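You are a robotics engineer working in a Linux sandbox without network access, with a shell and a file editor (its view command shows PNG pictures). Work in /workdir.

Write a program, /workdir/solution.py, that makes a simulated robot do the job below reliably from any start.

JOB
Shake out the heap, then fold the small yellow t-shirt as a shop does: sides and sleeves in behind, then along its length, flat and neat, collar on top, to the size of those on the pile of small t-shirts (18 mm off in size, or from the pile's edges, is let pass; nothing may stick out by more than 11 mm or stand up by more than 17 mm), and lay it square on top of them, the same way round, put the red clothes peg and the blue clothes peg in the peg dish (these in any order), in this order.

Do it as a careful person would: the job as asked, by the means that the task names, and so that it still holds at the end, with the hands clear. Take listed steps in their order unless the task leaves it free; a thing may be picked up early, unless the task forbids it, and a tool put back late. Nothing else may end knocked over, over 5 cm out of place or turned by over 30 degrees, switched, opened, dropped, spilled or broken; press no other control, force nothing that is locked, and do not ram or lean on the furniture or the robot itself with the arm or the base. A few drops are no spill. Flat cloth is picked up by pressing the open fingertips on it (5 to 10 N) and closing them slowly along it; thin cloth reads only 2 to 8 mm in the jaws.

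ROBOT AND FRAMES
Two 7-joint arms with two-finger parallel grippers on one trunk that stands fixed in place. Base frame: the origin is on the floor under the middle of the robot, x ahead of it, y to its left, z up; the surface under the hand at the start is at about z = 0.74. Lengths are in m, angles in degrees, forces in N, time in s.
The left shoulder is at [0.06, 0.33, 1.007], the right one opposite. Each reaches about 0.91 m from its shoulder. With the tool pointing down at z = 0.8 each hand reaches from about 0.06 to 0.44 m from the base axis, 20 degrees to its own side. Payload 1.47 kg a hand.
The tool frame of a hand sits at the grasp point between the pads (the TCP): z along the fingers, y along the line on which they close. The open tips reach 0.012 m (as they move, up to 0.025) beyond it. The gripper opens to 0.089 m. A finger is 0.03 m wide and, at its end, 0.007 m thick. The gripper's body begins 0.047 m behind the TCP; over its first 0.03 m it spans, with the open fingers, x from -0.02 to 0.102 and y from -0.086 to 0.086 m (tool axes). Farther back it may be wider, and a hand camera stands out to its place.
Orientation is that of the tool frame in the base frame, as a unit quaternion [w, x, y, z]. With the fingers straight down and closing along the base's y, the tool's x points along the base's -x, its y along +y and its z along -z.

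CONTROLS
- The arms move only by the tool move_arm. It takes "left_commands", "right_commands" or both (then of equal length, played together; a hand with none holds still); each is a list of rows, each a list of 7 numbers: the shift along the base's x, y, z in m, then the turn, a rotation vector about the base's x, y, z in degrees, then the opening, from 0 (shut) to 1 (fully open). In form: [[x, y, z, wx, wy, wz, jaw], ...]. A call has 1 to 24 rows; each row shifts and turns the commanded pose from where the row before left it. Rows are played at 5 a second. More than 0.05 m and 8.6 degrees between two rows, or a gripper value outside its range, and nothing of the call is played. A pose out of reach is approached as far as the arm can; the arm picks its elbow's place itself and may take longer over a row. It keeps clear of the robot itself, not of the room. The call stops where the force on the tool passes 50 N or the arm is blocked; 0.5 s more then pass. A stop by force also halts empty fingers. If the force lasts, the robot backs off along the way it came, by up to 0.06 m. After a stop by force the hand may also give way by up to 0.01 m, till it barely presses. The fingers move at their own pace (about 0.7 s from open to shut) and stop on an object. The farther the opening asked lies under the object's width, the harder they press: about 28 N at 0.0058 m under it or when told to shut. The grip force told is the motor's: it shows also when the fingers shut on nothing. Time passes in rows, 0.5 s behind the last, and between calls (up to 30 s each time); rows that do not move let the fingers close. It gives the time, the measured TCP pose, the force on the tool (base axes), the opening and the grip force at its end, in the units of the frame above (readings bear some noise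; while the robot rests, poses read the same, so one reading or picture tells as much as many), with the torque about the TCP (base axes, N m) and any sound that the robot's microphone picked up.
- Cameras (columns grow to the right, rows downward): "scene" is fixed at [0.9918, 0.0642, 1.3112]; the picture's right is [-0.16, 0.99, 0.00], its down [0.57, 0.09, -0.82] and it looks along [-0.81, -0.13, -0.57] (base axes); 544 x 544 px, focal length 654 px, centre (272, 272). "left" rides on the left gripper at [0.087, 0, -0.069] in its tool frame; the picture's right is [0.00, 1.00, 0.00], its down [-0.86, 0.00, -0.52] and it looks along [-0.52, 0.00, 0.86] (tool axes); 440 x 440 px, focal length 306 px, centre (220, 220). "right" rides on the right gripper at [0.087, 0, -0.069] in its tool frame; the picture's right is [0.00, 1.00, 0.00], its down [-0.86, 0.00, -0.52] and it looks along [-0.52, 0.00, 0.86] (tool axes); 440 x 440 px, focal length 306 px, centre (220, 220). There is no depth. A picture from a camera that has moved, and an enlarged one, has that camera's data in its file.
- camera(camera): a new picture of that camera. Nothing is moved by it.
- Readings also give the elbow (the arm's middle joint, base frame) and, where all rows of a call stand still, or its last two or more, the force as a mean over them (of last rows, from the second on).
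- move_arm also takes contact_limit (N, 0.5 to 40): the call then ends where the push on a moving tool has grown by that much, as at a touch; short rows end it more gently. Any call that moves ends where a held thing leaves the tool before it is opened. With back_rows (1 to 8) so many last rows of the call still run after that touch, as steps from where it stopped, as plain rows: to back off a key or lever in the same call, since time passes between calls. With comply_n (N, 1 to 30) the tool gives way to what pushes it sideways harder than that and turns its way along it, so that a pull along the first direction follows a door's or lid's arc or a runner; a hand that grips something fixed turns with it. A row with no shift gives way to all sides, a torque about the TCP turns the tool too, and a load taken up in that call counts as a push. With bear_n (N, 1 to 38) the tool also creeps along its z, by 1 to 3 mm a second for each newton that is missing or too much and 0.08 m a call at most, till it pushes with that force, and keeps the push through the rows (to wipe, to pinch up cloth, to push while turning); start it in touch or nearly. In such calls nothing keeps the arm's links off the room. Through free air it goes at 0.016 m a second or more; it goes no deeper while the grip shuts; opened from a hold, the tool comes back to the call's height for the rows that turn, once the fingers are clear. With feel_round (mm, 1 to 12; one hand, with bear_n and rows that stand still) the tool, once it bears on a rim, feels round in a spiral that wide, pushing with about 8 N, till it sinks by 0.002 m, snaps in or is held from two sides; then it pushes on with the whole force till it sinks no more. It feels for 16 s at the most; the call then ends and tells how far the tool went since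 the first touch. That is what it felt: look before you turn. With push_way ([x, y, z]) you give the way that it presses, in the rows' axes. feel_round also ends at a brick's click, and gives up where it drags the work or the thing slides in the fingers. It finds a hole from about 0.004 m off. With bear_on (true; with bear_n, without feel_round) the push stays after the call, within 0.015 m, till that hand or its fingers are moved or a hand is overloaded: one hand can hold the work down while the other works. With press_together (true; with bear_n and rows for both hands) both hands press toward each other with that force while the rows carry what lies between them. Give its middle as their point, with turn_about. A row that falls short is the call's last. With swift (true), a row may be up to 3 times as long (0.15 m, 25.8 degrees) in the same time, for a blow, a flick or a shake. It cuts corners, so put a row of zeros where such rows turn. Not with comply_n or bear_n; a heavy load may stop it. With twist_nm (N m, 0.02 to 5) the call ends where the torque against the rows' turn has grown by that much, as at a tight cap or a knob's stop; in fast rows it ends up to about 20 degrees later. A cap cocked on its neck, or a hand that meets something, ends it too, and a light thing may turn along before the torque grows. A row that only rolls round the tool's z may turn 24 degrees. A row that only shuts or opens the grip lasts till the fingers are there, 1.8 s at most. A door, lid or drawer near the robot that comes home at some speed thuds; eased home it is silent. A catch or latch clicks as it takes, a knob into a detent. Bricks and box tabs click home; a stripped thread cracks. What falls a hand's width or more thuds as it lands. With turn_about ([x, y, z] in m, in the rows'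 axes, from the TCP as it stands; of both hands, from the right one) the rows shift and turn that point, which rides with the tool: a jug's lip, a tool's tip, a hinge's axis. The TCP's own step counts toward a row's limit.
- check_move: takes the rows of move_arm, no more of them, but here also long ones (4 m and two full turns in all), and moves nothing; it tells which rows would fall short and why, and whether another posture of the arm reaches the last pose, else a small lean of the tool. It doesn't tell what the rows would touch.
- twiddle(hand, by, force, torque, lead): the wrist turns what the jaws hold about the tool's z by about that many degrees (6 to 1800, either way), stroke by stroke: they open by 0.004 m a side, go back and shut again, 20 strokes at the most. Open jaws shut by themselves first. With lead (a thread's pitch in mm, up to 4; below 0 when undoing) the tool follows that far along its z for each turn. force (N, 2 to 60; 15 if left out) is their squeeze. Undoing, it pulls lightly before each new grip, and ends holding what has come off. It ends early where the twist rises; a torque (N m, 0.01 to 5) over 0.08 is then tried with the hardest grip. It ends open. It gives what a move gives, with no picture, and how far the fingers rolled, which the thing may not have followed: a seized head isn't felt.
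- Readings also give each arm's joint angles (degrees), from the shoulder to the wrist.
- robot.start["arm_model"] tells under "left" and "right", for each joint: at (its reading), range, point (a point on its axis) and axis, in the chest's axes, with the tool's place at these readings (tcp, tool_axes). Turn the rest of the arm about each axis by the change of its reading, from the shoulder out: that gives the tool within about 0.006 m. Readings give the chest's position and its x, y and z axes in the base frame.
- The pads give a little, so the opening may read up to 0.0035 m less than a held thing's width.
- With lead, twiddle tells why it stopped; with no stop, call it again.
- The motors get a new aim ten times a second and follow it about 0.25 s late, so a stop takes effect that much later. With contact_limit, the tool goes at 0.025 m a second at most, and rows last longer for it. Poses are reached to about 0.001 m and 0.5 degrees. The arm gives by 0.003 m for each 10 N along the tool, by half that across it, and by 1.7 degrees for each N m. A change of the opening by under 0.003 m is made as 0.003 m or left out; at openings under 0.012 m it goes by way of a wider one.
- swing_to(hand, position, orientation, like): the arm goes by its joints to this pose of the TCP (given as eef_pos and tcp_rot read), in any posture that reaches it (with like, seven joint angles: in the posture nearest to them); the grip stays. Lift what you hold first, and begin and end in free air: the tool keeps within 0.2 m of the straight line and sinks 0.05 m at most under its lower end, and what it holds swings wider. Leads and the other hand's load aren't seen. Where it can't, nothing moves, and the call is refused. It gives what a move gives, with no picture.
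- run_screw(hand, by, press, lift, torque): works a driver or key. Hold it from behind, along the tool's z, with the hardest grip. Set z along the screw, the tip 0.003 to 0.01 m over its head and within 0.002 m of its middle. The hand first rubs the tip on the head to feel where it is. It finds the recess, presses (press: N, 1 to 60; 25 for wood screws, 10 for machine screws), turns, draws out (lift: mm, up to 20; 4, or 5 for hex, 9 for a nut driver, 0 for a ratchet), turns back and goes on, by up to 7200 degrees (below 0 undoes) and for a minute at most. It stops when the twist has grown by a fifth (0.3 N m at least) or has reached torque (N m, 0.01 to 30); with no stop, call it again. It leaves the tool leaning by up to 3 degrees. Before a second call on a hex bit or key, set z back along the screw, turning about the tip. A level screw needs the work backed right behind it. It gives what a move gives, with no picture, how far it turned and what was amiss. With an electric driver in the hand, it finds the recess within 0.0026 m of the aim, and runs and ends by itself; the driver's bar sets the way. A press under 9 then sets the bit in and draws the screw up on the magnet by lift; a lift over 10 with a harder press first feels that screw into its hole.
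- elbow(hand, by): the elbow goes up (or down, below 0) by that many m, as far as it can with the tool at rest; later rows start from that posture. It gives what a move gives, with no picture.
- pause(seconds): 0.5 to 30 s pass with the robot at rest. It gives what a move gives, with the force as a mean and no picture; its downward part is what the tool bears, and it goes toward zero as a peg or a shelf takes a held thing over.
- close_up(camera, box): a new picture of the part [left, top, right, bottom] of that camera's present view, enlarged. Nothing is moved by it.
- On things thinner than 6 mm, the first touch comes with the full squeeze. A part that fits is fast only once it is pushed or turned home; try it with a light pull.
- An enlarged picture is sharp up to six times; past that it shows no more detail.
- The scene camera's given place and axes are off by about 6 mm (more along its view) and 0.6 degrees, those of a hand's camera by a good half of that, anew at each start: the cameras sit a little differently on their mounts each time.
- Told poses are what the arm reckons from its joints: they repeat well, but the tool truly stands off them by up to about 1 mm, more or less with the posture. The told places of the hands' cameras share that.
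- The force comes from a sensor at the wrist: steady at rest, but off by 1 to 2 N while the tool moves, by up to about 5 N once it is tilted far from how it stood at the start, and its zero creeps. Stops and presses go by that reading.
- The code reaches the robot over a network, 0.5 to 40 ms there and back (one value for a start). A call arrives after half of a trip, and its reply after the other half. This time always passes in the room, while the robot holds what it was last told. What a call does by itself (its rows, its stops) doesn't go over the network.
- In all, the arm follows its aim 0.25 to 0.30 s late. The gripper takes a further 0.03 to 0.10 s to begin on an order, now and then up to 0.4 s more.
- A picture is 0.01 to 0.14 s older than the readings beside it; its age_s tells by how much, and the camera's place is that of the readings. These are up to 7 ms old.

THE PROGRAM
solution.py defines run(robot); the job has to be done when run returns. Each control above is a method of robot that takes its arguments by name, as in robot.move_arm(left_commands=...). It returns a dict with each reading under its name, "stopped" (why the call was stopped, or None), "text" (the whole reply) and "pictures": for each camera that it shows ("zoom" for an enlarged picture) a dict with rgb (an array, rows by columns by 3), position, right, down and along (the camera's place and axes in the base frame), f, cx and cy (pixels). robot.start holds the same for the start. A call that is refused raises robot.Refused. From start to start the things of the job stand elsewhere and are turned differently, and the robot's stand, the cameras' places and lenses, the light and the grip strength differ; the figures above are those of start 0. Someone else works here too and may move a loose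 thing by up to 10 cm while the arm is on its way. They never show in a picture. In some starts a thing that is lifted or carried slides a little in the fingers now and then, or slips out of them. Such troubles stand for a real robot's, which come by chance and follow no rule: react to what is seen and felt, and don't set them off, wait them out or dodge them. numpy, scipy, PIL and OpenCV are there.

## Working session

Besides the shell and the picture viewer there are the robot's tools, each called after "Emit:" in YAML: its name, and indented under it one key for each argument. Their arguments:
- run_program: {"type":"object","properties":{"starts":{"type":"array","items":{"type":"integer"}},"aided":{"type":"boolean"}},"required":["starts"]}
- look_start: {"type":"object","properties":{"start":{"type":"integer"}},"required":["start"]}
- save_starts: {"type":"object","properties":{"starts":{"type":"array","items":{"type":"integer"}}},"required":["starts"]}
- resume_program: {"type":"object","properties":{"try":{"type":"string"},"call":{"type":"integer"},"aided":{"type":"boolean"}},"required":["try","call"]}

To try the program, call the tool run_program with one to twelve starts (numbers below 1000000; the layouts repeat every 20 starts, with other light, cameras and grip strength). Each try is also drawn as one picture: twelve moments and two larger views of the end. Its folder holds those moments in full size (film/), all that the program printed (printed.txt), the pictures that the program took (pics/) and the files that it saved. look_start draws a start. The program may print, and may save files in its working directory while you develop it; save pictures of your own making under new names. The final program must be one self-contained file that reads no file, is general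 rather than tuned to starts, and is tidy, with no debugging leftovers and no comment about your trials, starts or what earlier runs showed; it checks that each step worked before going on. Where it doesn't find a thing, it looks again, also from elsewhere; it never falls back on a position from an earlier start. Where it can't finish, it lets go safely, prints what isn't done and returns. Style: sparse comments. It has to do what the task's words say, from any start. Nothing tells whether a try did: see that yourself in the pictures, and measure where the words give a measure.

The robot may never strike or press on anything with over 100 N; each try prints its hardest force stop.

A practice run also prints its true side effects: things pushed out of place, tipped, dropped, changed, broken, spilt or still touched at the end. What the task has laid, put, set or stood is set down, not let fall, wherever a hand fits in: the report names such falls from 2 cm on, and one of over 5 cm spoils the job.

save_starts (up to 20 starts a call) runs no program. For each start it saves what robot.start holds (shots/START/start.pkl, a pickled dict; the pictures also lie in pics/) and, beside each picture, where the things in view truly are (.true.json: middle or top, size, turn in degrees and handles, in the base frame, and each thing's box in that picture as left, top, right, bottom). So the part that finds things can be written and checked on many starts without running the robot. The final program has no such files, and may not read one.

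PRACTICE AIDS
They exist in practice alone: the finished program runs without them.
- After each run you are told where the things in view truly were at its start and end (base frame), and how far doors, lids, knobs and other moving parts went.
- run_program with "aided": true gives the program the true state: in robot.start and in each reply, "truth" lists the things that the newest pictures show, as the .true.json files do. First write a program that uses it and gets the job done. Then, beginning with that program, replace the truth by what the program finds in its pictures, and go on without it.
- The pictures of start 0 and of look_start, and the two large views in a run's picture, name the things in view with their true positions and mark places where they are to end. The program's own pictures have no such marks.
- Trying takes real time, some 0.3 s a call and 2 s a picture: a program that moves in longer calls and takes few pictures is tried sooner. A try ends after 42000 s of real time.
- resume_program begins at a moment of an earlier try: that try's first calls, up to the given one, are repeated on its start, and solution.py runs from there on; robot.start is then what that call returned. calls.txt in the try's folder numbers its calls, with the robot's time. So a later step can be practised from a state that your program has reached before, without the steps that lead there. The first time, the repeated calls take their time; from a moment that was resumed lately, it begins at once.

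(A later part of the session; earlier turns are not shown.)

```bash
cd /workdir; cat w/vis.py
```

```text
RES = 0.002
WOOD = np.array([185., 140., 98.])
GX, GY, GN = 1.15, 0.45, (520, 720)


def cell(xy):
    xy = np.asarray(xy, float)
    return np.stack([GY - xy[..., 1], GX - xy[..., 0]], -1) / RES


def place(uv):
    uv = np.asarray(uv, float)
    return np.stack([GX - uv[..., 1] * RES, GY - uv[..., 0] * RES], -1)


GRID = place(np.dstack(np.meshgrid(np.arange(GN[1]), np.arange(GN[0]))))


def filled(outline):
    return cv2.fillPoly(np.zeros(GN, 'u1'), [cv2.convexHull(cell(outline).round().astype('i4'))], 1)


def disc(r):
    n = 2 * int(round(r / RES)) + 1
    return cv2.getStructuringElement(cv2.MORPH_ELLIPSE, (n, n))


def opened(mask, r):
    return cv2.morphologyEx(mask.astype('u1'), cv2.MORPH_OPEN, disc(r))


def closed(mask, r):
    return cv2.morphologyEx(mask.astype('u1'), cv2.MORPH_CLOSE, disc(r))


def blobs(mask, least=0.):
    """The filled outlines of a mask, largest first."""
    found = cv2.findContours(mask.astype('u1'), cv2.RETR_EXTERNAL, cv2.CHAIN_APPROX_NONE)[0]
    found = sorted((c for c in found if cv2.contourArea(c) * RES ** 2 > least), key=cv2.contourArea, reverse=True)
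    return [Blob(c) for c in found[:8]]


class Blob:
    def __init__(self, contour):
        self.mask = cv2.drawContours(np.zeros(GN, 'u1'), [contour], -1, 1, -1)
        self.edge = place(contour[:, 0])
        self.points = place(np.argwhere(self.mask)[:, ::-1])
        self.centre = self.points.mean(0)
        self.area = len(self.points) * RES ** 2

    def turn(self, r):
        """How sharply the outline turns outward at each of its points, seen over a length r."""
        n = int(r / RES / 1.1)
        back, ahead = self.edge - np.roll(self.edge, n, 0), np.roll(self.edge, -n, 0) - self.edge
        return wrap(angle(ahead.T) - angle(back.T))

    def inside(self, xy, inset):
        """A place just inside the outline near xy, and the way that leads outward from it."""
        rim = self.edge[np.argmin(norm(self.edge - xy, axis=1))]
        out = unit(rim - self.points[norm(self.points - rim, axis=1) < 0.04].mean(0))
        return rim - inset * out, out

    def tip(self, toward):
        """The corner that lies far out in a direction."""
        return self.edge[np.argmax(self.edge @ toward + 0.0005 * self.turn(0.025))]

    def flap(self):
        """The corner of a square flap, as a cuff makes it: the inner end of a straight stretch between two corners."""
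        whole = blobs(filled(self.edge))[0]
        turn, n = whole.turn(0.035), len(whole.edge)
        gap = np.array([norm(self.edge - p, axis=1).min() for p in whole.edge])
        best = -1e9, 0, 0
        for i in range(n):
            for j in range(i + 36, i + 50):
                run = np.arange(i, j) % n
                bow = np.abs((whole.edge[run] - whole.edge[i]) @ leftof(unit(whole.edge[j % n] - whole.edge[i])))
                best = max(best, (turn[i] + turn[j % n] - 6000 * (bow + gap[run]).mean(), i, j % n))
        end = min(whole.edge[list(best[1:])], key=lambda p: norm(p - whole.centre))
        return self.edge[np.argmax(self.turn(0.018) - 3000 * norm(self.edge - end, axis=1))]

    def hem(self):
        """The two corners of a square end as wide as the shirt's body, if one faces the robot."""
        best, some = (0,), self.points[::3]
        for u in map(way, range(-60, 61, 2)):
            along, across = some @ u, some @ leftof(u)
            start = np.percentile(along, 1)
            band = across[along < start + 0.12]
            width = np.ptp(np.percentile(band, [0.5, 99.5]))
            fill = 3 * len(band) * RES ** 2 / (0.122 * width)
            if 0.27 < width < 0.385 and fill > best[0]:
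                best = fill, u, start
        if best[0] < 0.95 or self.area < 0.1:
            return None
        _, u, start = best
        rim = self.edge[self.edge @ u < start + 0.12]
        return [rim[np.argmax(rim @ (side * leftof(u) - u))] for side in (1, -1)]

    def flank(self, origin, u, side, stations):
        """How far the outline lies from an axis, to one side of it, at stations along it."""
        along, out = (self.edge - origin) @ u, side * (self.edge - origin) @ leftof(u)
        return np.array([out[np.abs(along - s) < 0.004].max(initial=-1) for s in stations])

    def frame(self, guess):
        """Middle, axis (the one nearest to a guess), length and width of a rectangular thing."""
        chords = np.roll(self.edge, -5, 0) - np.roll(self.edge, 5, 0)
        slopes = angle(chords.T)
        mean = np.degrees(np.angle(np.exp(4j * np.radians(slopes)).sum())) / 4
        for _ in range(3):
            off = wrap(slopes - mean, 90)
            mean += np.sum(off[np.abs(off) < 15]) / max(1, np.sum(np.abs(off) < 15))
        u = way(guess + wrap(mean - guess, 90))
        ends = []
        for e in (u, leftof(u)):
            stations = np.linspace(*np.percentile((self.points - self.centre) @ leftof(e), [12, 88]), 15)
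            ends.append([np.median(self.flank(self.centre, leftof(e), side, stations)) for side in (-1, 1)])
        (front, back), (left, right) = ends
        return self.centre + (front - back) / 2 * u + (left - right) / 2 * leftof(u), u, front + back, left + right

    def long_axis(self):
        return np.linalg.eigh(np.cov(self.points.T))[1][:, 1]


def grown(mask, r):
    return cv2.distanceTransform((mask == 0).astype('u1'), cv2.DIST_L2, 3) * RES <= r


def smooth(values, weight, r, doubt=1e-3):
    """The local mean of values over the places that have weight."""
    def blur(a):
        small = cv2.resize(a.astype('f4'), None, fx=0.25, fy=0.25, interpolation=cv2.INTER_AREA)
        return cv2.resize(cv2.GaussianBlur(small, (0, 0), r / RES / 4), GN[::-1])
    return blur(values * weight) / (blur(weight) + doubt)


def laid(pic, image, height):
    """A camera's image as it falls on a level plane."""
    ray = np.dstack([GRID, np.full(GN, TABLE + height)]) - pic['position']
    depth = np.maximum(ray @ pic['along'], 1e-3)
    u = pic['cx'] + pic['f'] * (ray @ pic['right']) / depth - 0.5
    v = pic['cy'] + pic['f'] * (ray @ pic['down']) / depth - 0.5
    return cv2.remap(image, u.astype('f4'), v.astype('f4'), cv2.INTER_LINEAR)


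def tall_things(views):
    """Where two views from above agree best on a plane well above the table."""
    grains = []
    for view in views:
        grey = np.log(np.asarray(view.pic['rgb'], 'f4')[..., 1:].mean(2) + 8)
        grains.append(cv2.GaussianBlur(grey, (0, 0), 1) - cv2.GaussianBlur(grey, (0, 0), 3))
        grains[-1][3 * len(grey) // 4:] = 0
    heights, match = np.arange(-0.03, 0.13, 0.005), []
    for height in heights:
        a, b = (laid(view.pic, grain, height) for view, grain in zip(views, grains))
        match.append(cv2.GaussianBlur(a * b, (0, 0), 6) / (cv2.GaussianBlur(a * a + b * b, (0, 0), 6) / 2 + 2e-5))
    sure, height = np.max(match, 0) > 0.55, heights[np.argmax(match, 0)]
    raised = sure & (height > np.median(height[sure]) + 0.055) & ~grown(views[0].sure | views[1].sure, 0.04)
    return [filled(b.edge) for b in blobs(closed(opened(raised, 0.006), 0.03), 0.0012)]


class Room:
    """Tells how far places lie from what stands on the table; things: a mask for each height."""

    def __init__(self, things):
        depth = lambda mask: cv2.distanceTransform(mask.astype('u1'), cv2.DIST_L2, 3) * RES
        self.maps = {height: depth(mask == 0) - depth(mask) for height, mask in things.items()}

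    def gap(self, points):
        points = np.atleast_2d(points)
        col, row = np.clip(cell(points[:, :2]), 0, (GN[1] - 1, GN[0] - 1)).astype(int).T
        return min(np.maximum(far[row, col], points[:, 2] - TABLE - height).min() for height, far in self.maps.items())

    def hand_gap(self, nib, rot):
        return self.gap(nib + rot.apply(HULL))


class View:
    """A picture laid out on a level plane, with its colours sorted."""

    def __init__(self, pic, height=0.005):
        self.pic = pic
        rgb = cv2.GaussianBlur(np.asarray(pic['rgb'], 'f4'), (0, 0), 0.7)
        flat = laid(pic, np.dstack([rgb, np.ones(rgb.shape[:2], 'f4')]), height)
        self.seen = flat[..., 3] > 0.999
        self.rgb = flat[..., :3] * self.seen[..., None]
        r, g, b = np.moveaxis(self.rgb + 1, 2, 0)
        woody = (r > g) & (g > b) & (b > 0.55 * g) & (g > 60) & (r > 1.15 * b)
        wood = np.median(self.rgb[woody], axis=0) if woody.sum() > 500 else WOOD
        hue = (g - b) / np.maximum(r - b, 8) - (wood[1] - wood[2]) / (wood[0] - wood[2])
        rich = wood[2] / wood[1] - b / g
        warm = (r > g * 0.97) & (r > 1.25 * b) & (g > 18)
        dim = np.clip(1 - g / wood[1], 0, 1)
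        self.sure = opened(warm & (hue + 0.45 * rich - 0.22 * dim > 0.2) & (hue > 0.08) & (rich > 0.22), 0.004)
        bare = woody & (np.abs(hue) < 0.06) & (r < 252) & ~grown(self.sure, 0.03)
        hue = hue - smooth(hue, bare, 0.05)
        soft = cv2.GaussianBlur(hue, (0, 0), 1.5)
        # Overexposed wood looks yellowish, so there the cloth has to outdo the wood around it.
        glare = woody & (r > 250) & (rich < 0.05) & (g < 235) & ~grown(self.sure, 0.06)
        bar = 0.028 + (r > 248) * 2 * smooth(np.maximum(hue, 0), glare, 0.05, 0.04)
        plain = (hue + 0.45 * rich - 0.22 * dim > 0.08) & (hue > 0.055) & (rich > 0.06)
        shiny = (soft > bar) & (hue > 0.6 * bar) & (dim < 0.1)
        self.yellow = warm & (plain & grown(self.sure, 0.03) | shiny & grown(self.sure, 0.12))
        self.wood = woody & ~self.yellow
        r, g, b = np.moveaxis((self.rgb + 4) * (WOOD / wood) * (wood[1] / WOOD[1]), 2, 0)
        self.colours = {'green': (g > 1.08 * r) & (g > 1.14 * b) & (g > 0.25 * wood[1]),
                        'teal': (g > 1.25 * r) & (b > 0.86 * g) & (b < 1.22 * g),
                        'blue': (b > 1.25 * g) & (b > 1.3 * r),
                        'red': (r > 1.9 * g) & (r > 1.9 * b) & ((b > 0.55 * g) | (r > 2.6 * g)) & (r > 0.25 * wood[0]),
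                        'pale': rich < -0.14}

    def shirt(self):
        cloth = closed(self.yellow, 0.002)
        cloth |= closed(cloth, 0.03) & grown(self.motif(), 0.006)
        found = blobs(opened(cloth, 0.004), 0.004)
        return max(found, key=lambda b: self.sure[b.mask > 0].sum(), default=None)

    def motif(self):
        return (self.colours['pale'] | self.colours['red']) & ~self.colours['teal'] & ~self.colours['green']

    def things(self, colour, least, most=1.):
        mask = closed(self.colours[colour], 0.004) & ~closed(self.sure, 0.04 * (colour in ('red', 'blue')))
        return [b for b in blobs(opened(mask, 0.002), least) if b.area < most]

    def table_edge(self, xy):
        """How far ahead the table begins, on the robot's side of xy."""
        (left, top), (right, _) = cell([xy + [-0.14, 0.12], xy - [0, 0.12]]).astype(int)
        light = cv2.blur(np.log(self.rgb[top:, left:right] + 10), (5, 3))
        valid = self.seen[top:, left:right]
        change = np.abs(light[:-7] - light[7:]).max(2) * (valid[:-7] & valid[7:])
        change = np.percentile(change, 30, axis=1)
        first = np.argmax(change > min(0.12, 0.5 * change.max()))
        return place([0, top + first + 6])[0]
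```

```bash
cd /workdir; cat w/arms.py
```

```text
class Unfinished(Exception):
    pass


class Arms:
    """Moves the hands; places are those of the shut fingertips."""

    def __init__(self, robot):
        self.robot = robot
        self.now = robot.start
        self.jaw = {h: 1. for h in HANDS}
        self.grip = {}

    def rot(self, hand):
        return Rot.from_quat(np.roll(self.now[hand + '_tcp_rot'], -1))

    def nib(self, hand):
        return np.array(self.now[hand + '_eef_pos']) + NIB * self.rot(hand).apply(UP)

    def force(self, hand):
        return np.array(self.now[hand + '_force'])

    def holding(self, hands):
        return [h for h in hands if self.now[h + '_width'] > 0.0009]

    def there(self, hand, nib, slack=0.012):
        return norm(self.nib(hand) - nib) < slack

    def play(self, rows, **options):
        for i in range(0, len(next(iter(rows.values()))), 24):
            part = {h + '_commands': np.array(r[i:i + 24], float).tolist() for h, r in rows.items()}
            self.now = self.robot.move_arm(**part, **options)
            for h in rows:
                self.jaw[h] = part[h + '_commands'][-1][6]
            if self.now['stopped']:
                return False
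        return True

    def move(self, paths, step=0.048, **options):
        """paths: for each hand a list of (nib, orientation, opening); what is left out stays."""
        last = {h: (self.nib(h), self.rot(h), self.jaw[h]) for h in paths}
        rows = {h: [] for h in paths}
        turn = 8.4 * min(2.5, max(1, step / 0.048))
        for stops in zip(*paths.values()):
            legs, n = {}, 1
            for h, stop in zip(paths, stops):
                p0, r0, j0 = last[h]
                p1, r1, j1 = last[h] = [*stop, *last[h][len(stop):]]
                spin = (r1 * r0.inv()).as_rotvec(degrees=True)
                shift = p1 - p0 - NIB * (r1.apply(UP) - r0.apply(UP))
                n = max(n, int(np.ceil(max(norm(shift) / step, norm(spin) / turn) - 1e-6)))
                legs[h] = shift, spin, j0, j1
            for h, (shift, spin, j0, j1) in legs.items():
                rows[h] += [[*shift / n, *spin / n, j] for j in np.linspace(j0, j1, n + 1)[1:]]
        return self.play(rows, swift=step > 0.049, **options)

    def swing(self, hand, nib, rot):
        self.now = self.robot.swing_to(hand=hand, position=(nib - NIB * rot.apply(UP)).tolist(),
                                       orientation=np.roll(rot.as_quat(), 1).tolist(), like=POSTURE[hand])

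    def askew(self, hand):
        """How far the elbow has strayed sideways from above the line between shoulder and wrist."""
        wrist = self.nib(hand) - 0.27 * self.rot(hand).apply(UP)
        return abs((self.now[hand + '_elbow'] - SHOULDER[hand])[:2] @ leftof(way(azimuth(hand, wrist))))

    def travel(self, poses):
        """Takes empty hands to (nib, orientation, opening), clear of what lies on the table."""
        def path(hand):
            start, (nib, rot, jaw) = self.nib(hand), poses[hand]
            turn = (rot * self.rot(hand).inv()).as_rotvec()
            vias = [(np.maximum(start + share * (nib - start), [-1, -2, TABLE + 0.135]), Rot.from_rotvec(share * turn) * self.rot(hand))
                    for share in (0.2, 0.85)]
            return vias + [(nib, rot, jaw)]
        for hands in (list(poses), *([h] for h in poses)):
            hands = [h for h in hands if not self.there(h, poses[h][0], 0.02) or self.jaw[h] != poses[h][2]
                     or (poses[h][1] * self.rot(h).inv()).magnitude() > 0.08]
            if hands:
                self.move({h: path(h) for h in hands}, 0.11)
        for hand in poses:
            if self.askew(hand) > 0.1:
                self.raise_elbow(hand)
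        return all(self.there(h, poses[h][0], 0.02) for h in poses)

    def raise_elbow(self, hand):
        try:
            self.now = self.robot.elbow(hand=hand, by=0.2)
        except self.robot.Refused:
            pass

    def carry(self, paths, step=0.048):
        """Takes held cloth through places; tells whether every hand still holds it."""
        for _ in range(3):
            self.move({h: [(p, reaching(h, p, self.grip[h])) for p in path] for h, path in paths.items()}, step)
            if len(self.holding(paths)) < len(paths):
                return False
            if all(self.there(h, path[-1], 0.02) for h, path in paths.items()) \
                    or any(word in (self.now['stopped'] or '') for word in ('force', 'blocked')):
                break
            passed = min(np.argmin(norm(np.array(path) - self.nib(h), axis=1)) for h, path in paths.items())
            paths = {h: path[min(passed + 1, len(path) - 1):] for h, path in paths.items()}
        return True

    def pinch(self, targets, width=0.04, lift=0.03, toward=np.zeros(2)):
        """targets: for each hand a place and an orientation. The finger that lies toward a given way stays put."""
        poses = {}
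        short = NIB + 0.030 - np.sqrt(0.055 ** 2 - (width / 2 - 0.0089) ** 2)
        for h, (nib, rot) in targets.items():
            self.grip[h] = rot
            rise = np.abs(rot.inv().apply(UP)[:2]) @ (0.012, width / 2)
            poses[h] = nib + (0.002 + rise) * UP + short * rot.apply(UP), rot
        if not self.travel({h: (p + 0.07 * UP, r, width / FULL) for h, (p, r) in poses.items()}):
            return False
        self.move({h: [(p + z * UP, r) for z in (0.04, 0.018, 0.004, 0)] for h, (p, r) in poses.items()})
        if not all(self.there(h, p, 0.014) for h, (p, r) in poses.items()):
            self.release(targets)
            return False
        rows = {}
        for h in targets:
            trim = np.clip((self.force(h)[2] - 5) * 0.0003, -0.0015, 0.006)
            rock = 0.0012 * way(heading_of(self.grip[h]))
            rows[h] = [[*rock * (-1) ** k + 0.0053 * toward * (k < 3), trim * (k == 0), 0, 0, 0, width / FULL * max(0, 1 - (k + 1) / 4)]
                       for k in range(8)] + [[0, 0, lift / 3, 0, 0, 0, 0], [0, 0, lift * 2 / 3, 0, 0, 0, 0]]
        self.play(rows)
        if len(self.holding(targets)) < len(targets):
            self.move({h: [(np.r_[self.nib(h)[:2], p[2] + 0.008],)] for h, (p, r) in poses.items()})
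            self.release(targets)
            return False
        return True

    def release(self, hands, away=np.zeros(2)):
        steps = (0.001, 0.0015), (0.002, 0.002), (0.008, 0.003), (0.02, 0.02), (0, 0.045)
        self.play({h: [[*far * away, up, 0, 0, 0, 0.3] for far, up in steps] for h in hands})

    def shake(self, hands, size):
        self.play({h: [[0, 0, -size, 0, 0, 0, 0], [0] * 7, [0, 0, size, 0, 0, 0, 0], [0] * 7] * 2 for h in hands},
                  swift=True)
        return len(self.holding(hands)) == len(hands)
```

```bash
cd /workdir; sed -n 1,340p w/job.py
```

```text
class Job:
    def __init__(self, robot):
        self.robot, self.arms = robot, Arms(robot)
        self.steps = 0
        self.rest = {'left': (np.array([0.6, 0.27, 1.06]), facing(0), 1.),
                     'right': (np.array([0.45, -0.28, 1.24]), facing(0, 33), 1.)}
        self.things = {height: np.zeros(GN, 'u1') for height in (0.012, 0.03, 0.1)}
        self.pile_home = self.load = None

    # Looking

    def look(self, height=0.005):
        return View(self.robot.camera(camera='right')['pictures']['right'], height)

    def peek(self, xy, height, distance):
        """A view from straight above a place."""
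        rot = facing(0, 31.3)
        nib = at(xy - [0.05 * distance, 0], height + distance) - rot.apply([0.087, 0, -0.069 - NIB])
        self.arms.travel({'right': (nib, reaching('right', nib, rot), 1.)})
        return self.look(height)

    def find(self, name, pick, places, height, distance=0.4):
        """Looks from place to place until a thing lies in the middle of the view."""
        for xy in places:
            for _ in range(3):
                self.view = self.peek(np.asarray(xy, float), height, distance)
                thing = pick(self.view)
                if thing is None:
                    break
                if norm(thing.centre - xy) < 0.12 * distance:
                    return thing
                xy = thing.centre
        raise Unfinished(f'{name} was not found')

    def park(self, hands=HANDS):
        self.arms.travel({h: self.rest[h] for h in hands})
        for hand in hands:
            joints = self.arms.now[hand + '_joint angles']
            if not self.arms.there(hand, self.rest[hand][0], 0.03) or np.abs(np.subtract(joints, POSTURE[hand])).max() > 80:
                self.arms.swing(hand, *self.rest[hand][:2])

    def let_go(self):
        """Sets down what the hands hold and draws them back."""
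        arms = self.arms
        for hand in HANDS:
            if arms.jaw[hand] < 0.2 and arms.holding([hand]):
                arms.move({hand: [(at(arms.nib(hand), 0.01),)]}, 0.02, contact_limit=5)
            arms.release([hand])
        arms.travel(self.rest)

    def home(self):
        """Takes both hands back and looks at the shirt."""
        self.park()
        self.view = self.look()
        self.note(self.view)
        self.shirt = self.view.shirt() or self.find('the yellow t-shirt', View.shirt, around(self.base + [0.2, 0], 0.2), 0.005, 0.55)
        self.room = self.chart()

    def note(self, view):
        """Adds the dish and the pegs to the things that are kept clear of."""
        for colour, height, least, most in (('teal', 0.03, 0.002, 0.02), ('blue', 0.012, 0.0003, 0.003), ('red', 0.012, 0.0003, 0.003)):
            for thing in view.things(colour, least, most):
                if thing.centre[0] > self.edge and thing.centre[1] > self.pile[1] + 0.2:
                    self.things[height] |= thing.mask

    def chart(self, *places):
        """The room that is left by the things, by the pile and by further places for the pile."""
        piles = [filled(corners(*pose, *self.size)) for pose in ((self.pile, self.pile_axis), *places)]
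        return Room({**self.things, PILE: np.max(piles, 0)})

    def find_pile(self, places):
        if self.load:
            middle, u, *_ = self.packet(places[0], angle(self.pile_axis) + self.load[1], PILE)
            self.pile_axis = way(angle(u) - self.load[1])
            self.pile = middle - self.load[0] @ [self.pile_axis, leftof(self.pile_axis)]
        else:
            top = self.find('the pile', lambda v: next(iter(v.things('green', 0.01)), None), places, PILE - 0.004)
            self.pile, self.pile_axis, *size = top.frame(0)
            if not self.pile_home:
                self.size = np.add(size, (0.009, 0.006))
        say('pile', self.pile, angle(self.pile_axis), self.size)

    def packet(self, near, guess, base=0.):
        """Middle, axis (from fold to collar), length and width of the folded shirt."""
        self.shirt = self.find('the folded t-shirt', View.shirt, around(near, 0.2), base + 0.012)
        middle, u, _, width = self.shirt.frame(guess)
        along = (self.shirt.edge - middle)[np.abs((self.shirt.edge - middle) @ leftof(u)) < 0.075] @ u
        back, front = np.median(along[along < 0]), np.percentile(along[along > 0], 95)
        say('packet', middle + (front + back) / 2 * u, angle(u), front - back, width)
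        return middle + (front + back) / 2 * u, u, front - back, width

    def survey(self):
        for hand in HANDS:
            self.arms.swing(hand, *self.rest[hand][:2])
        heap = self.find('the yellow t-shirt', View.shirt, around(np.array([0.5, -0.27]), 0.22), 0.005, 0.56)
        views = [self.view] + [self.peek(np.array([x, heap.centre[1] + y]), 0.005, 0.52) for x, y in ((0.61, 0.15), (0.69, 0.24))]
        self.edge = views[0].table_edge(heap.centre)
        self.find_pile([b.centre for b in views[0].things('green', 0.004)[:1]] + around(heap.centre - [0, 0.35], 0.2))
        for mask in tall_things(views[1:]):
            self.things[0.1] |= mask
        for view in views[:2]:
            self.note(view)
        self.room = self.chart()
        self.base, self.bearing = self.site()
        self.rest['left'][0][:] = 0.56, self.base[1] + 0.44, 1.02
        self.rest['right'][0][:2] = self.base + [0.05, -0.03]
        say('survey', heap.centre, self.edge, self.base, angle(self.bearing))
        self.home()

    # Choosing places

    def site(self):
        """Where the shirt is to lie flat: the middle of its hem, and its axis."""
        def pose(y, turn):
            return np.array([max(0.385, self.edge + 0.018 + 0.175 * abs(way(turn)[1])), y]), way(turn)

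        def cost(y, turn):
            origin, u = pose(y, turn)
            spot = lambda along, out, height=0.: at(origin + along * u + out * leftof(u), height)
            crowded = beyond(*(0.035 - self.room.gap(spot(along, side * out)) for along, out in OUTLINE for side in (1, -1)),
                             0.01 - self.room.gap([spot(along, 0.27, 0.07) for along in (0.33, 0.39)]))
            strained = beyond(span('left', spot(0, -0.16)) - 0.82, spot(0, 0.175)[1] + 0.06,
                              norm(spot(0.43, 0.16, 0.41) - SHOULDER['left']) - 0.895)
            return crowded + strained + 0.1 * abs(y + 0.24) + 0.0005 * abs(turn)
        return pose(*cheapest(cost, np.arange(-0.36, -0.15, 0.01), range(-15, 16, 3)))

    def stand(self, hand, xy, heading, least=0):
        """The pinch nearest to that asked for at which the hand fits between the other things."""
        if (np.abs([self.pile_axis, leftof(self.pile_axis)] @ (xy - self.pile)) < self.size / 2 - 0.035).all():
            return at(xy, PILE), facing(*stance(hand, xy, heading, least))
        for shift, turn, lean in DODGES:
            nib = at(np.maximum(xy + shift * unit(self.shirt.centre - xy), [self.edge + 0.02, -2]), 0)
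            rot = facing(*stance(hand, nib, heading + turn, max(least, lean)))
            if self.room.hand_gap(nib, rot) > 0.007:
                break
        say('  stand', hand, xy, shift, turn, lean)
        return nib, rot

    def strain(self, middle, u):
        """By how much a pile at that place is out of reach of two hands that lay the shirt on it."""
        left = middle + HOLD * leftof(u)
        return beyond(norm(at(left + 0.135 * u, 0.28) - SHOULDER['left']) - 0.875, span('left', left - 0.1 * u) - 0.81,
                      0.34 - span('right', middle - HOLD * leftof(u) - 0.1 * u))

    def berth(self):
        """Places for the pile and, beside it, for the folded shirt, where both hands reach them, and their axis."""
        def pile_cost(x, y, turn):
            return norm(self.pile - [x, y]) + 0.002 * abs(turn - angle(self.pile_axis)) + beyond(y + 0.5) \
                + 10 * self.strain(np.array([x, y]), way(turn))

        def shirt_cost(*xy):
            middle = np.array(xy)
            hands = {h: at(middle + 0.11 * u + side * HOLD * leftof(u), 0) for h, side in zip(HANDS, (1, -1))}
            outline = corners(middle, u, *self.size)
            outline = np.vstack([outline, (outline + np.roll(outline, 1, 0)) / 2])
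            return 0.1 * norm(middle - self.shirt.centre) + beyond(
                *(0.035 - room.gap(at(p, 0)) for p in outline), 2 * (span('left', hands['left']) - 0.72),
                *(3 * (0.02 - room.hand_gap(hands[h], rot)) for h, rot in outward(hands['left'], leftof(u)).items()))
        *pile, turn = cheapest(pile_cost, self.edge + np.arange(0.115, 0.35, 0.015), np.arange(-0.6, -0.35, 0.01), range(0, 26, 5))
        pile, u = np.array(pile), way(turn)
        room = self.chart((pile, u))
        shirt = cheapest(shirt_cost, np.arange(max(0.48, self.edge + 0.16), 0.66, 0.015), np.arange(-0.3, -0.1, 0.01))
        say('berth', pile, np.array(shirt), turn)
        return pile, np.array(shirt), u

    # Shaking out

    def trail(self, hand):
        """Lays the hanging shirt down in a line that ends near the robot, to the left."""
        end, length = self.base + [0.04, 0.17], 0.55 if hand == 'right' else 0.25
        self.arms.grip[hand] = facing(-20)
        if self.arms.carry({hand: [at(end + length * LINE, 0.6)]}, 0.08):
            self.arms.carry({hand: [at(end + (length - 0.05) * LINE, 0.54), at(end + 0.03 * LINE, 0.05), at(end, 0.012)]}, 0.06)
        self.arms.release([hand])

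    def shake_out(self, corner, bite):
        arms = self.arms
        xy, out = self.shirt.inside(corner, bite)
        hand = 'right' if stretch('right', at(xy, 0.03), facing(azimuth('right', xy), 44)) < 0.625 else 'left'
        if not arms.pinch({hand: self.stand(hand, xy, natural(hand, xy, angle(out)))}, 0.045):
            return None
        held = arms.carry({hand: [at(arms.nib(hand), 0.2)]}, 0.1)
        arms.grip[hand] = facing(0)
        if held and arms.carry({hand: [at(self.base + [0.18, -0.06 if hand == 'right' else 0.08], 0.62)]}, 0.1) \
                and arms.shake([hand], 0.09):
            self.trail(hand)
            return 'line'
        arms.release([hand])
        return 'heap'

    def landing(self, middle, across, gap):
        """The place nearest to middle at which both hands come down clear of other things."""
        def cost(*shift):
            total = norm(shift)
            for hand, side in zip(HANDS, (-1, 1)):
                nib = at(middle + shift + side * across * gap / 2, 0.012)
                total += 8 * beyond(0.015 - self.room.hand_gap(nib, reaching(hand, nib, self.arms.grip[hand])), span(hand, nib) - 0.84)
            return total
        return middle if cost(0, 0) == 0 else middle + cheapest(cost, (-0.03, 0, 0.03), np.arange(-0.08, 0.05, 0.02))

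    def spread(self, tips, bite, middle, across, drag, hang, travel):
        """Holds the shirt taut by two corners, shakes it and lays it down, the hands ending at middle."""
        arms = self.arms
        spots = [self.shirt.inside(tip, bite)[0] for tip in tips]
        grips = {h: self.stand(h, xy, natural(h, xy, angle(spots[1] - spots[0]))) for h, xy in zip(HANDS, spots)}
        line = grips['right'][0] - grips['left'][0]
        if norm(line) < 0.22 or any(span(h, nib) > 0.86 for h, (nib, _) in grips.items()):
            return 'heap'
        if not arms.pinch(grips):
            return None
        for h in HANDS:
            arms.grip[h] = facing(np.clip(wrap(heading_of(arms.grip[h]) + angle(across) - angle(line)), -130, 110))
        gap = min(norm(line) - 0.03, 0.41)

        def both(stops, step=0.048):
            return arms.carry({h: [at(xy + side * across * gap / 2, z) for xy, z in stops]
                               for h, side in zip(HANDS, (-1, 1))}, step)

        room = next((t for t in np.arange(travel, 0.2, -0.01)
                     if norm(at(middle - t * drag - across * gap / 2, hang) - SHOULDER['left']) < 0.895), 0.2)
        fling = drag[0] < 0 and room < travel - 0.015
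        high = [(middle - (room - (0.2 if fling else 0.13 * (drag[0] < 0))) * drag, hang + 0.07)]
        held, pull = both(high, 0.08), 0
        for _ in range(7):
            pull = (arms.force('left') - arms.force('right'))[:2] @ across / 2
            if not held or pull > 0.9:
                break
            gap += 0.016
            held = both(high)
        gap -= max(0, pull - 1) * 0.004
        end = self.landing(middle, across, gap) if drag[0] > 0 else middle
        begin = end - room * drag
        say('gap', gap, pull, 'travel', room, fling, end - middle)
        down = [(end - 0.04 * drag, 0.04), (end, 0.012)]
        held = held and arms.shake(HANDS, 0.06)
        if held and fling:
            # Where the arms are too short, the shirt is swung forward and set down at the end of its swing.
            swing = [(0.137, 0.07), (0.078, 0.07), (0.02, 0.07), (0.012, 0.04), (0.025, -0.015)]
            held = both([(begin + back * drag, hang + z) for back, z in swing] + down, 0.07)
        elif held:
            held = both([(begin, hang + 0.02)]) and both([(begin + 0.01 * drag, hang)] + down, 0.055)
        if held:
            arms.release(HANDS)
            return 'spread'
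        keeper = arms.holding(HANDS)[:1]
        self.park([h for h in HANDS if h not in keeper])
        for hand in keeper:
            self.trail(hand)
        return 'line' if keeper else 'heap'

    def align(self, side, stations, expected):
        """Moves the shirt's axis so that one flank lies at the expected distance from it."""
        seen = self.shirt.flank(self.origin, self.axis, side, stations)
        if (seen < 0).sum() < len(seen) / 2:
            slope, shift = theilslopes(side * (seen - expected)[seen > 0], stations[seen > 0], method='joint')[:2]
            self.origin = self.origin + shift * leftof(self.axis)
            self.axis = unit(self.axis + slope * leftof(self.axis))

    def extent(self):
        """Moves the origin to the hem and tells how far the collar lies from it."""
        along, across = (self.shirt.edge - self.origin) @ self.axis, (self.shirt.edge - self.origin) @ leftof(self.axis)
        near = along[(np.abs(across) < 0.08) & (along < along.mean())]
        hem = np.median(near) if len(near) else along.min()
        self.origin = self.origin + hem * self.axis
        return along.max() - hem

    def lies_flat(self, hem):
        """Sets the shirt's axis from its hem and tells whether it lies open and flat."""
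        shirt = self.shirt
        self.origin, self.axis = np.mean(hem, 0), leftof(unit(hem[1] - hem[0]))
        for _ in range(2):
            sides = [shirt.flank(self.origin, self.axis, side, WAIST) for side in (1, -1)]
            self.half = np.median(np.mean(sides, 0))
            self.align(1, WAIST, np.mean(sides, 0))
        length = self.extent()
        points = shirt.points - self.origin
        collar = points[points @ self.axis > length - 0.03].mean(0)
        askew = collar @ leftof(self.axis)
        sleeves = min(shirt.flank(self.origin, self.axis, side, np.linspace(0.3, 0.38, 5)).max() for side in (1, -1))
        self.axis = unit(self.axis + 0.6 * askew / length * leftof(self.axis))
        say('flat', self.origin, angle(self.axis), 'area', shirt.area, 'len', length, 'half', self.half, 'askew', askew, 'sleeves', sleeves)
        return shirt.area > 0.153 and length > 0.44 and abs(askew) < 0.03 and sleeves > self.half + 0.008

    def flatten(self, state):
        """Works the shirt open until it lies flat, back up, with the hem toward the robot."""
        misses = lays = lines = 0
        while True:
            shirt, bite = self.shirt, 0.011 + 0.008 * misses
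            hem = None if state in ('heap', 'line') else shirt.hem()
            flat = hem and self.lies_flat(hem)
            face_up = hem and (self.view.motif() & (cv2.erode(shirt.mask, disc(0.06)) > 0)).sum() > 80 and (flat or lays)
            say('STATE', state, 'hem', hem, 'flat', flat, 'face_up', face_up, 'area', shirt.area)
            if flat and not face_up and norm(self.origin - self.base) < 0.05 and self.axis @ self.bearing > 0.97:
                return
            self.steps += 1
            if self.steps > STEPS:
                raise Unfinished('the t-shirt would not lie flat')
            slant = way(-76)
            by_sleeves = np.array([max(0.67, self.edge + 0.38), self.base[1] - 0.01]), slant, leftof(slant), 0.31, 0.33
            if face_up:
                done = self.shake_out(shirt.tip(way(-70)), bite)
            elif hem and lays < 3:
                u = self.bearing
                done = self.spread(hem, bite + 0.006, self.base + 0.012 * u, -leftof(u), -u, 0.41, 0.43)
                done = 'laid' if done == 'spread' else done
            elif state == 'line':
                done = self.spread([shirt.tip(-LINE), shirt.tip(LINE)], bite, *by_sleeves)
            elif state == 'spread' and np.ptp(shirt.edge @ leftof(slant)) > 0.21:
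                done = self.spread([shirt.tip(-slant), shirt.tip(way(-128))], bite, *by_sleeves)
                done = 'again' if done == 'spread' else done
            elif state == 'heap':
                done = self.shake_out(shirt.flap() if shirt.area < 0.045 else shirt.tip(way(100)), bite + 0.012)
            else:
                done = self.shake_out(shirt.tip(way(-76 if lines % 3 == 2 else 104)), bite)
                lines += done is not None
            misses = (misses + 1) % 4 if done is None else 0
            lays = lays + 1 if done == 'laid' else lays if done is None else 0
            state = done or state
            self.home()

    # Folding

    def crease(self, along):
        """How far from the shirt's axis a side is folded; the hem half is narrower, to hide behind the front."""
        return self.size[1] / 2 - 0.006 + 0.008 * along / 0.42

    def excess(self, side):
        out = self.shirt.flank(self.origin, self.axis, side, SIDE) - self.crease(SIDE)
        return out[SIDE < 0.13].max(), out[SIDE > 0.27].max()

    def lay_over(self, paths, step, away):
        arms = self.arms
        if not arms.carry(paths, step):
            for hand in arms.holding(paths):
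                arms.carry({hand: paths[hand][-2:]}, step)
        arms.release(paths, away)

    def fold_side(self, side):
```

```bash
cd /workdir; sed -n 341,700p w/job.py
```

```text
        """Folds one side in: the left hand takes the hem's corner and the right hand the sleeve."""
        for attempt in range(4):
            hem_out, sleeve_out = self.excess(side)
            say('side', side, self.origin, angle(self.axis), 'excess', hem_out, sleeve_out)
            if max(hem_out, sleeve_out) < 0.03 or attempt == 3:
                return max(hem_out, sleeve_out) < 0.03
            origin, u, v = self.origin, self.axis, side * leftof(self.axis)
            rim = self.shirt.edge
            along = (rim - origin) @ u
            grips = {}
            if hem_out >= 0.03:
                xy = rim[np.argmax(np.where(along < 0.08, rim @ (v - 0.7 * u), -9))] - 0.011 * v + 0.015 * u
                grips['left'] = self.stand('left', xy, angle(u) - (12 if side > 0 else 50), 44)
            if sleeve_out >= 0.03:
                xy = rim[np.argmax(np.where(along > 0.27, rim @ (v + 0.25 * u), -9))] - 0.014 * v - 0.008 * u
                grips['right'] = self.stand('right', xy, angle(u) + 12 * (side > 0))
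            # The first fold also draws the shirt over, so that the left hand gets to its other side.
            need = np.clip(1.1 * (span('left', origin - 0.16 * v) - 0.8), 0, 0.045) * (side > 0 and len(grips) == 2)
            if self.arms.pinch(grips, lift=0.015):
                paths = {}
                for hand, (nib, rot) in grips.items():
                    along, out = (nib[:2] - origin) @ u, (nib[:2] - origin) @ v
                    pull = next((p for p in np.linspace(need, 0, 6) if self.room.hand_gap(nib + [*p * v, 0.03], rot) > 0.004), 0)
                    start, end = out + pull - 0.004, pull + 2 * self.crease(along) - out + SLACK[hand][side]
                    say('  fold', hand, along, out, pull, end)
                    paths[hand] = [at(origin + along * u + (start + (end - start) * share) * v,
                                      z + rise * (start - end) + (nib[2] - TABLE) * (share < 0.3)) for share, z, rise in ARC]
                self.lay_over(paths, 0.035, -v)
            self.home()
            self.align(-side, *((WAIST, self.half) if side > 0 else (SIDE, self.crease(SIDE))))
            self.extent()

    def pinch_end(self, middle, u, base=0., fold=False):
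        """Takes an end of the folded shirt with both hands and tells where; u leads from that end into the cloth."""
        v = leftof(u) * np.sign(u[0])
        grips = {}
        for hand, side in zip(HANDS, (1, -1)):
            back = self.shirt.flank(middle, leftof(u), 1, side * np.sign(u[0]) * np.linspace(HOLD - 0.012, HOLD + 0.012, 5))
            if np.median(back) < 0.05:
                return None
            grips[hand] = middle + side * HOLD * v + ((0.003 if fold else 0.012) - np.median(back)) * u
        poses = {h: (at(grips[h], base), reaching(h, at(grips[h], base + 0.03), rot, 0.625))
                 for h, rot in outward(grips['left'], v).items()}
        if self.arms.pinch(poses, lift=0.015, toward=u * fold):
            self.arms.grip.update(outward(grips['left'], v))
            return grips

    def fold_length(self):
        """Lays the hem over onto the collar."""
        for attempt in range(4):
            sides = [self.shirt.flank(self.origin, self.axis, side, SIDE) for side in (1, -1)]
            self.align(1, SIDE, np.mean(sides, 0))
            length = self.extent()
            origin, u = self.origin, self.axis
            say('strip', origin, angle(u), length, np.sum(sides, 0))
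            if length < 0.33 or attempt == 3:
                return length < 0.33
            fold = length - self.size[0]
            grips = self.pinch_end(origin + 0.1 * u, u)
            if grips:
                back = next((b for b in np.arange(0.025, 0.16, 0.005)
                             if span('left', grips['left'] + (2 * fold - 0.027 - b) * u) < 0.8), 0.16)
                say('  back', back, fold)
                paths = {}
                for hand, xy in grips.items():
                    hem = (xy - origin) @ u - 0.012
                    start, end = hem + 0.032 - back, 2 * fold - hem - 0.015 - back
                    paths[hand] = [at(xy + (start + (end - start) * share - hem - 0.012) * u, z + 0.008 + 1.1 * rise * (end - start))
                                   for share, z, rise in ARC]
                self.lay_over(paths, 0.04, u)
            self.home()

    def fold(self):
        """Folds the flat shirt; gives the result's middle, axis, length and width."""
        if self.fold_side(1):
            self.align(1, SIDE, self.crease(SIDE))
            if self.fold_side(-1) and self.fold_length():
                return self.packet(self.shirt.centre, angle(self.axis))

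    # Stacking

    def slide(self, middle, goal, turn):
        """Presses the open fingertips of both hands on the folded shirt, and moves and turns it on the table."""
        arms = self.arms

        def stop(hand, share, z):
            v = way(76 + turn * (share - 0.5)) * (1 if hand == 'left' else -1)
            nib = at(middle + share * (goal - middle) + 0.066 * v, z)
            return nib, reaching(hand, nib + 0.02 * UP, facing(angle(v)), 0.628)

        if not arms.travel({h: (*stop(h, 0, 0.07), 1.) for h in HANDS}):
            return
        arms.move({h: [stop(h, 0, z) for z in (0.04, 0.02, 0.008, 0.002)] for h in HANDS})
        low = {h: arms.nib(h)[2] - TABLE - np.clip((PRESS - arms.force(h)[2]) * 0.0012, -0.003, 0.005) for h in HANDS}
        arms.move({h: [stop(h, share, low[h]) for share in (0, 0, *np.linspace(0.1, 1, 10))] for h in HANDS}, bear_n=PRESS)
        arms.move({h: [(arms.nib(h) + z * UP,) for z in (0.02, 0.065)] for h in HANDS})

    def turn_round(self, packet, goal, wanted):
        """Turns the folded shirt clockwise until its axis points the wanted way, and brings it to a place."""
        for attempt in range(4):
            middle, u = packet[:2]
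            turn = (wanted - angle(u) - 40) % 360 - 320
            if abs(turn) < 10 + 2 * attempt and norm(goal - middle) < 0.02:
                break
            steps = max(1, np.ceil(-turn / 88))
            place_next = np.array([goal[0], middle[1] + (goal[1] - middle[1]) / steps])
            self.slide(middle, place_next, turn / steps)
            self.park(['left'])
            packet = self.packet(place_next, angle(u) + turn / steps)
        return packet

    def plan_push(self, goal, wanted):
        """The push on an edge of the pile that takes it nearest to a place and axis: its lean and its stops."""
        shift, turn = goal - self.pile, wrap(wanted - angle(self.pile_axis))
        shares, plans = np.linspace(0, 1, 5), []
        for quarter, skew in product(range(4), range(-24, 25, 6)):
            normal, depth, spin = angle(self.pile_axis) + 90 * quarter, self.size[quarter % 2] / 2, turn
            for _ in range(2):
                far = max(0.003, shift @ way(normal + skew + spin / 2))
                spin = np.clip(turn, -4 - 200 * far, 4 + 200 * far)
            middles = self.pile + far * (shares * way(normal + skew + spin * shares / 2)).T
            aside = -depth * np.tan(np.radians(skew)) - 0.0064 * np.radians(spin) / max(far, 0.05)
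            stops = [(m - depth * way(a) + aside * leftof(way(a)), a) for m, a in zip(middles, normal + spin * shares)]
            leans = [20] * (abs(wrap(normal - azimuth('right', stops[0][0]))) < 120) + list(range(0, -37, -6))
            lean = next((t for t in leans if all(stretch('right', *pusher(*s, t)) < 0.618 for s in stops[::4])), None)
            if lean is not None:
                cost = norm(goal - middles[-1]) + 0.002 * abs(turn - spin) + 0.0001 * abs(skew) + 0.0015 * beyond(-lean)
                plans.append((cost, lean, stops, middles[-1], spin))
        return min(plans, key=lambda plan: plan[0])[1:]

    def push_pile(self, goal, wanted):
        arms = self.arms
        lean, stops, expected, spin = self.plan_push(goal, wanted)
        say('push', lean, stops[0], 'to', expected, angle(self.pile_axis) + spin)
        path = [pusher(*stop, lean) for stop in stops]
        (start, rot), (end, _) = (pusher(xy - 0.02 * way(a), a, lean) for xy, a in stops[::4])
        if arms.travel({'right': (start + 0.1 * UP, rot, 1.)}):
            arms.move({'right': [(start + 0.045 * UP, rot)]})
            if arms.move({'right': [(start, rot)]}, 0.02, contact_limit=6):
                self.pile_home = self.pile_home or (self.pile, angle(self.pile_axis))
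                arms.move({'right': path + [(end + 0.003 * UP,)]}, 0.025)
                self.pile, self.pile_axis = expected, way(angle(self.pile_axis) + spin)
            arms.move({'right': [(arms.nib('right') + 0.1 * UP,)]})
        self.find_pile(around(self.pile, 0.2))

    def restore_pile(self):
        """Pushes the pile back to where it stood."""
        if not self.pile_home:
            return
        goal, wanted = self.pile_home
        self.park(['left'])
        self.find_pile(around(self.pile, 0.2))
        for attempt in range(7):
            off = norm(goal - self.pile)
            if max(off, 0.0025 * abs(wanted - angle(self.pile_axis))) < 0.003 + 0.0015 * attempt:
                break
            self.push_pile(goal + (off > 0.07) * np.array([-0.006, 0.025]), wanted)
        if norm(goal - self.pile) > 0.03:
            raise Unfinished('the pile is not back in its place')
        self.pile_home = None

    def lay_on_pile(self, packet, base, aim):
        """Lifts the folded shirt by its fold and lays it on the pile, collar end first; tells whether it was held."""
        arms = self.arms
        middle, u, length, _ = packet
        grips = self.pinch_end(middle, u, base, fold=True)
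        if not grips:
            return True
        centre, reach = np.mean(list(grips.values()), 0), (grips['left'] - grips['right']) / 2
        drop, ahead = length - 0.012, self.pile_axis

        def both(stops, step=0.045):
            return arms.carry({h: [at(xy + side * reach, z) for xy, z in stops] for h, side in zip(HANDS, (1, -1))}, step)

        high, top = PILE + drop + 0.02, aim + (length / 2 + 0.016) * ahead
        held = both([(centre + 0.02 * u, base + 0.05), (centre + 0.045 * u, base + 0.14), (centre + 0.06 * u, high)])
        if held:
            reach = norm(reach) * leftof(ahead)
            arms.grip.update(outward(aim - 0.1 * ahead + reach, reach))
            lay = (0.02, drop - 0.005), (0.45 * drop, 0.7 * drop), (0.85 * drop, 0.33 * drop), (drop, 0.035), (drop + 0.012, 0.016)
            held = both([(top + share * (centre + 0.06 * u - top), high) for share in (0.12, 0.03, 0)]) \
                and both([(top - back * ahead, PILE + z) for back, z in lay], 0.035)
        if held:
            arms.release(HANDS, -ahead)
        for hand in [] if held else arms.holding(HANDS):
            self.park([h for h in HANDS if h != hand])
            self.trail(hand)
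        return held

    def misfit(self):
        """How far the four edges of the shirt lie beyond those of the pile: near, right, far and left."""
        spots = (self.shirt.edge - self.pile) @ np.array([self.pile_axis, leftof(self.pile_axis)]).T
        return np.r_[-np.percentile(spots, 3, 0), np.percentile(spots, 97, 0)] - np.tile(self.size / 2, 2)

    def stack(self, packet):
        """Brings the pile within reach of both hands and lays the shirt on it; gives the worst edge's error."""
        self.find_pile(around(self.pile, 0.2))
        pile, beside, axis = self.berth()
        packet = self.turn_round(packet, beside, angle(axis) + 180)
        for _ in range(6):
            if self.strain(self.pile, self.pile_axis) < 0.008 and self.pile[0] > self.edge + 0.08:
                break
            self.push_pile(pile, angle(axis))
        packet, base, shift, worst = self.packet(packet[0], angle(packet[1])), 0., np.zeros(2), np.inf
        for attempt in range(4):
            if not self.lay_on_pile(packet, base, self.pile + shift):
                return np.inf
            self.park(['left'])
            seen = self.packet(self.pile, angle(self.pile_axis), PILE)
            if norm(seen[0] - self.pile) > 0.1:
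                packet = self.packet(seen[0], angle(packet[1]))
                continue
            packet, base, edges = seen, PILE, self.misfit()
            frame = np.array([self.pile_axis, leftof(self.pile_axis)])
            self.load = frame @ (packet[0] - self.pile), wrap(angle(packet[1]) - angle(self.pile_axis))
            off, worst = (edges[2:] - edges[:2]) / 2, np.abs(edges).max()
            say('RESULT', edges, off, self.load, packet[2:])
            if worst < 0.011 + 0.002 * attempt or np.abs(off).max() < 0.006 and abs(self.load[1]) < 4:
                break
            shift = shift - np.clip(off, -0.015, 0.015) @ frame * 0.7
        return worst

    def do_shirt(self):
        state = 'heap'
        for tries_left in (2, 1, 0):
            self.flatten(state)
            packet, worst = self.fold(), np.inf
            if packet and np.abs(packet[2:] - self.size).max() < (0.022 if tries_left else 0.06):
                worst = self.stack(packet)
            if worst < 0.02 or not tries_left:
                break
            self.load = state = None
            for miss in range(5):
                self.home()
                state = self.shake_out(self.shirt.tip(way(60 + 30 * miss)), 0.02)
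                if state:
                    break
            self.restore_pile()
            self.home()
            state = state or 'heap'
        if worst >= 0.02:
            raise Unfinished('the t-shirt does not lie neatly folded on the pile')

    # Pegs

    def peg_grip(self, view, colour, xy, heading):
        """The place and opening at which the fingers fit beside a peg."""
        others = [b.mask for kind in ('red', 'blue', 'teal') if kind != colour for b in view.things(kind, 0.0003, 0.02)]
        room, u = Room({0.03: np.max(others + [np.zeros(GN, 'u1')], 0)}), way(heading)

        def cost(along, across, width):
            tips = corners(xy + along * u + across * leftof(u), u, 0.03, width + 0.016)
            tips = np.vstack([tips, (tips + tips[::-1]) / 2])
            return 3 * beyond(0.006 - room.gap([at(p, 0) for p in tips])) + 0.4 * abs(along) + abs(across) - width / 2
        along, across, width = cheapest(cost, (0, 0.008, -0.008), np.linspace(-0.006, 0.006, 7), (0.045, 0.039, 0.033))
        return xy + along * u + across * leftof(u), width, along

    def put_peg(self, colour, side):
        arms = self.arms
        beside = np.array([self.edge + 0.2, self.base[1] + 0.33])

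        def pick(kind, least, most):
            return lambda view: min((b for b in view.things(kind, least, most) if b.centre[1] > self.base[1] - 0.1
                                     and b.centre[0] > self.edge), key=lambda b: norm(b.centre - beside), default=None)

        find_peg, find_dish = pick(colour, 0.0004, 0.003), pick('teal', 0.005, 0.02)
        middle, lying = beside + [0.04, 0], beside - [0.1, 0]
        for attempt in range(7):
            middle, u, length, width = self.find('the peg dish', find_dish, [middle] + around(beside, 0.2), 0.027, 0.3).frame(0)
            u = u if length > width else way(natural('right', middle, angle(u) + 90))
            peg = find_peg(View(self.view.pic, 0.012))
            if peg and np.abs([u, leftof(u)] @ (peg.centre - middle)).max() < 0.035:
                return
            if attempt == 6:
                raise Unfinished(f'the {colour} peg is not in the dish')
            peg = self.find(f'the {colour} peg', find_peg, [peg.centre if peg else lying] + around(beside, 0.2), 0.008, 0.24)
            lying, heading = peg.centre, natural('right', peg.centre, angle(peg.long_axis()))
            rot = facing(heading, PEG_LEAN)
            xy, opening, along = self.peg_grip(self.view, colour, lying, heading)
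            if not arms.travel({'right': (at(xy, 0.06), rot, opening / FULL)}):
                continue
            close = find_peg(self.look(0.008))
            if close is None or norm(close.centre - lying) > 0.015:
                continue
            xy = xy + (close.centre - lying) / 2
            say('peg', colour, lying, close.centre, xy, heading, opening, 'dish', middle, angle(u))
            arms.move({'right': [(at(xy, 0.03), rot)]})
            arms.move({'right': [(at(xy, 0.001), rot)]}, 0.01, contact_limit=4)
            low = arms.nib('right')[2] - TABLE
            if low < 0.009:
                arms.play({'right': [[0, 0, 0.0015, 0, 0, 0, 0.33], [0, 0, 0, 0, 0, 0, 0.1], [0, 0, 0, 0, 0, 0, 0.1]]})
            arms.move({'right': [(at(xy, 0.043), rot)]}, 0.025)
            grip = arms.now['right_width']
            if low > 0.009 or not 0.0095 < grip < 0.026:
                arms.move({'right': [(at(xy, low + 0.008), rot), (at(xy, low + 0.008), rot, 0.4), (at(xy, 0.07), rot)]})
                continue
            goal, turned = middle + side * 0.012 * leftof(u) + along * u, facing(*stance('right', middle, angle(u), PEG_LEAN))
            if arms.move({'right': [(at(goal, 0.043), turned)]}, 0.035) and arms.there('right', at(goal, 0.043)):
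                arms.move({'right': [(at(goal, low + 0.001), turned)]}, 0.01, contact_limit=3)
                if arms.nib('right')[2] - TABLE > low + 0.019:
                    arms.move({'right': [(at(goal, 0.043), turned), (at(xy, 0.043), rot), (at(xy, low + 0.003), rot)]}, 0.03)
            arms.play({'right': [[0, 0, z, 0, 0, 0, (grip + 0.008) / FULL] for z in (0, 0, 0.004, 0.015, 0.03)]})

    def do_pegs(self):
        self.rest['left'][0][:] = 0.62, 0.3, 1.22
        self.park(['left'])
        self.put_peg('red', -1)
        self.put_peg('blue', 1)


def run(robot):
    job = Job(robot)
    undone = []
    for step in (job.survey, job.do_shirt, job.restore_pile, job.do_pegs, job.park):
        try:
            step()
        except (Unfinished, robot.Refused) as trouble:
            undone.append(str(trouble))
            job.let_go()
            if step == job.survey:
                break
    print('Not done: ' + '; '.join(undone) if undone else 'Done.')
```

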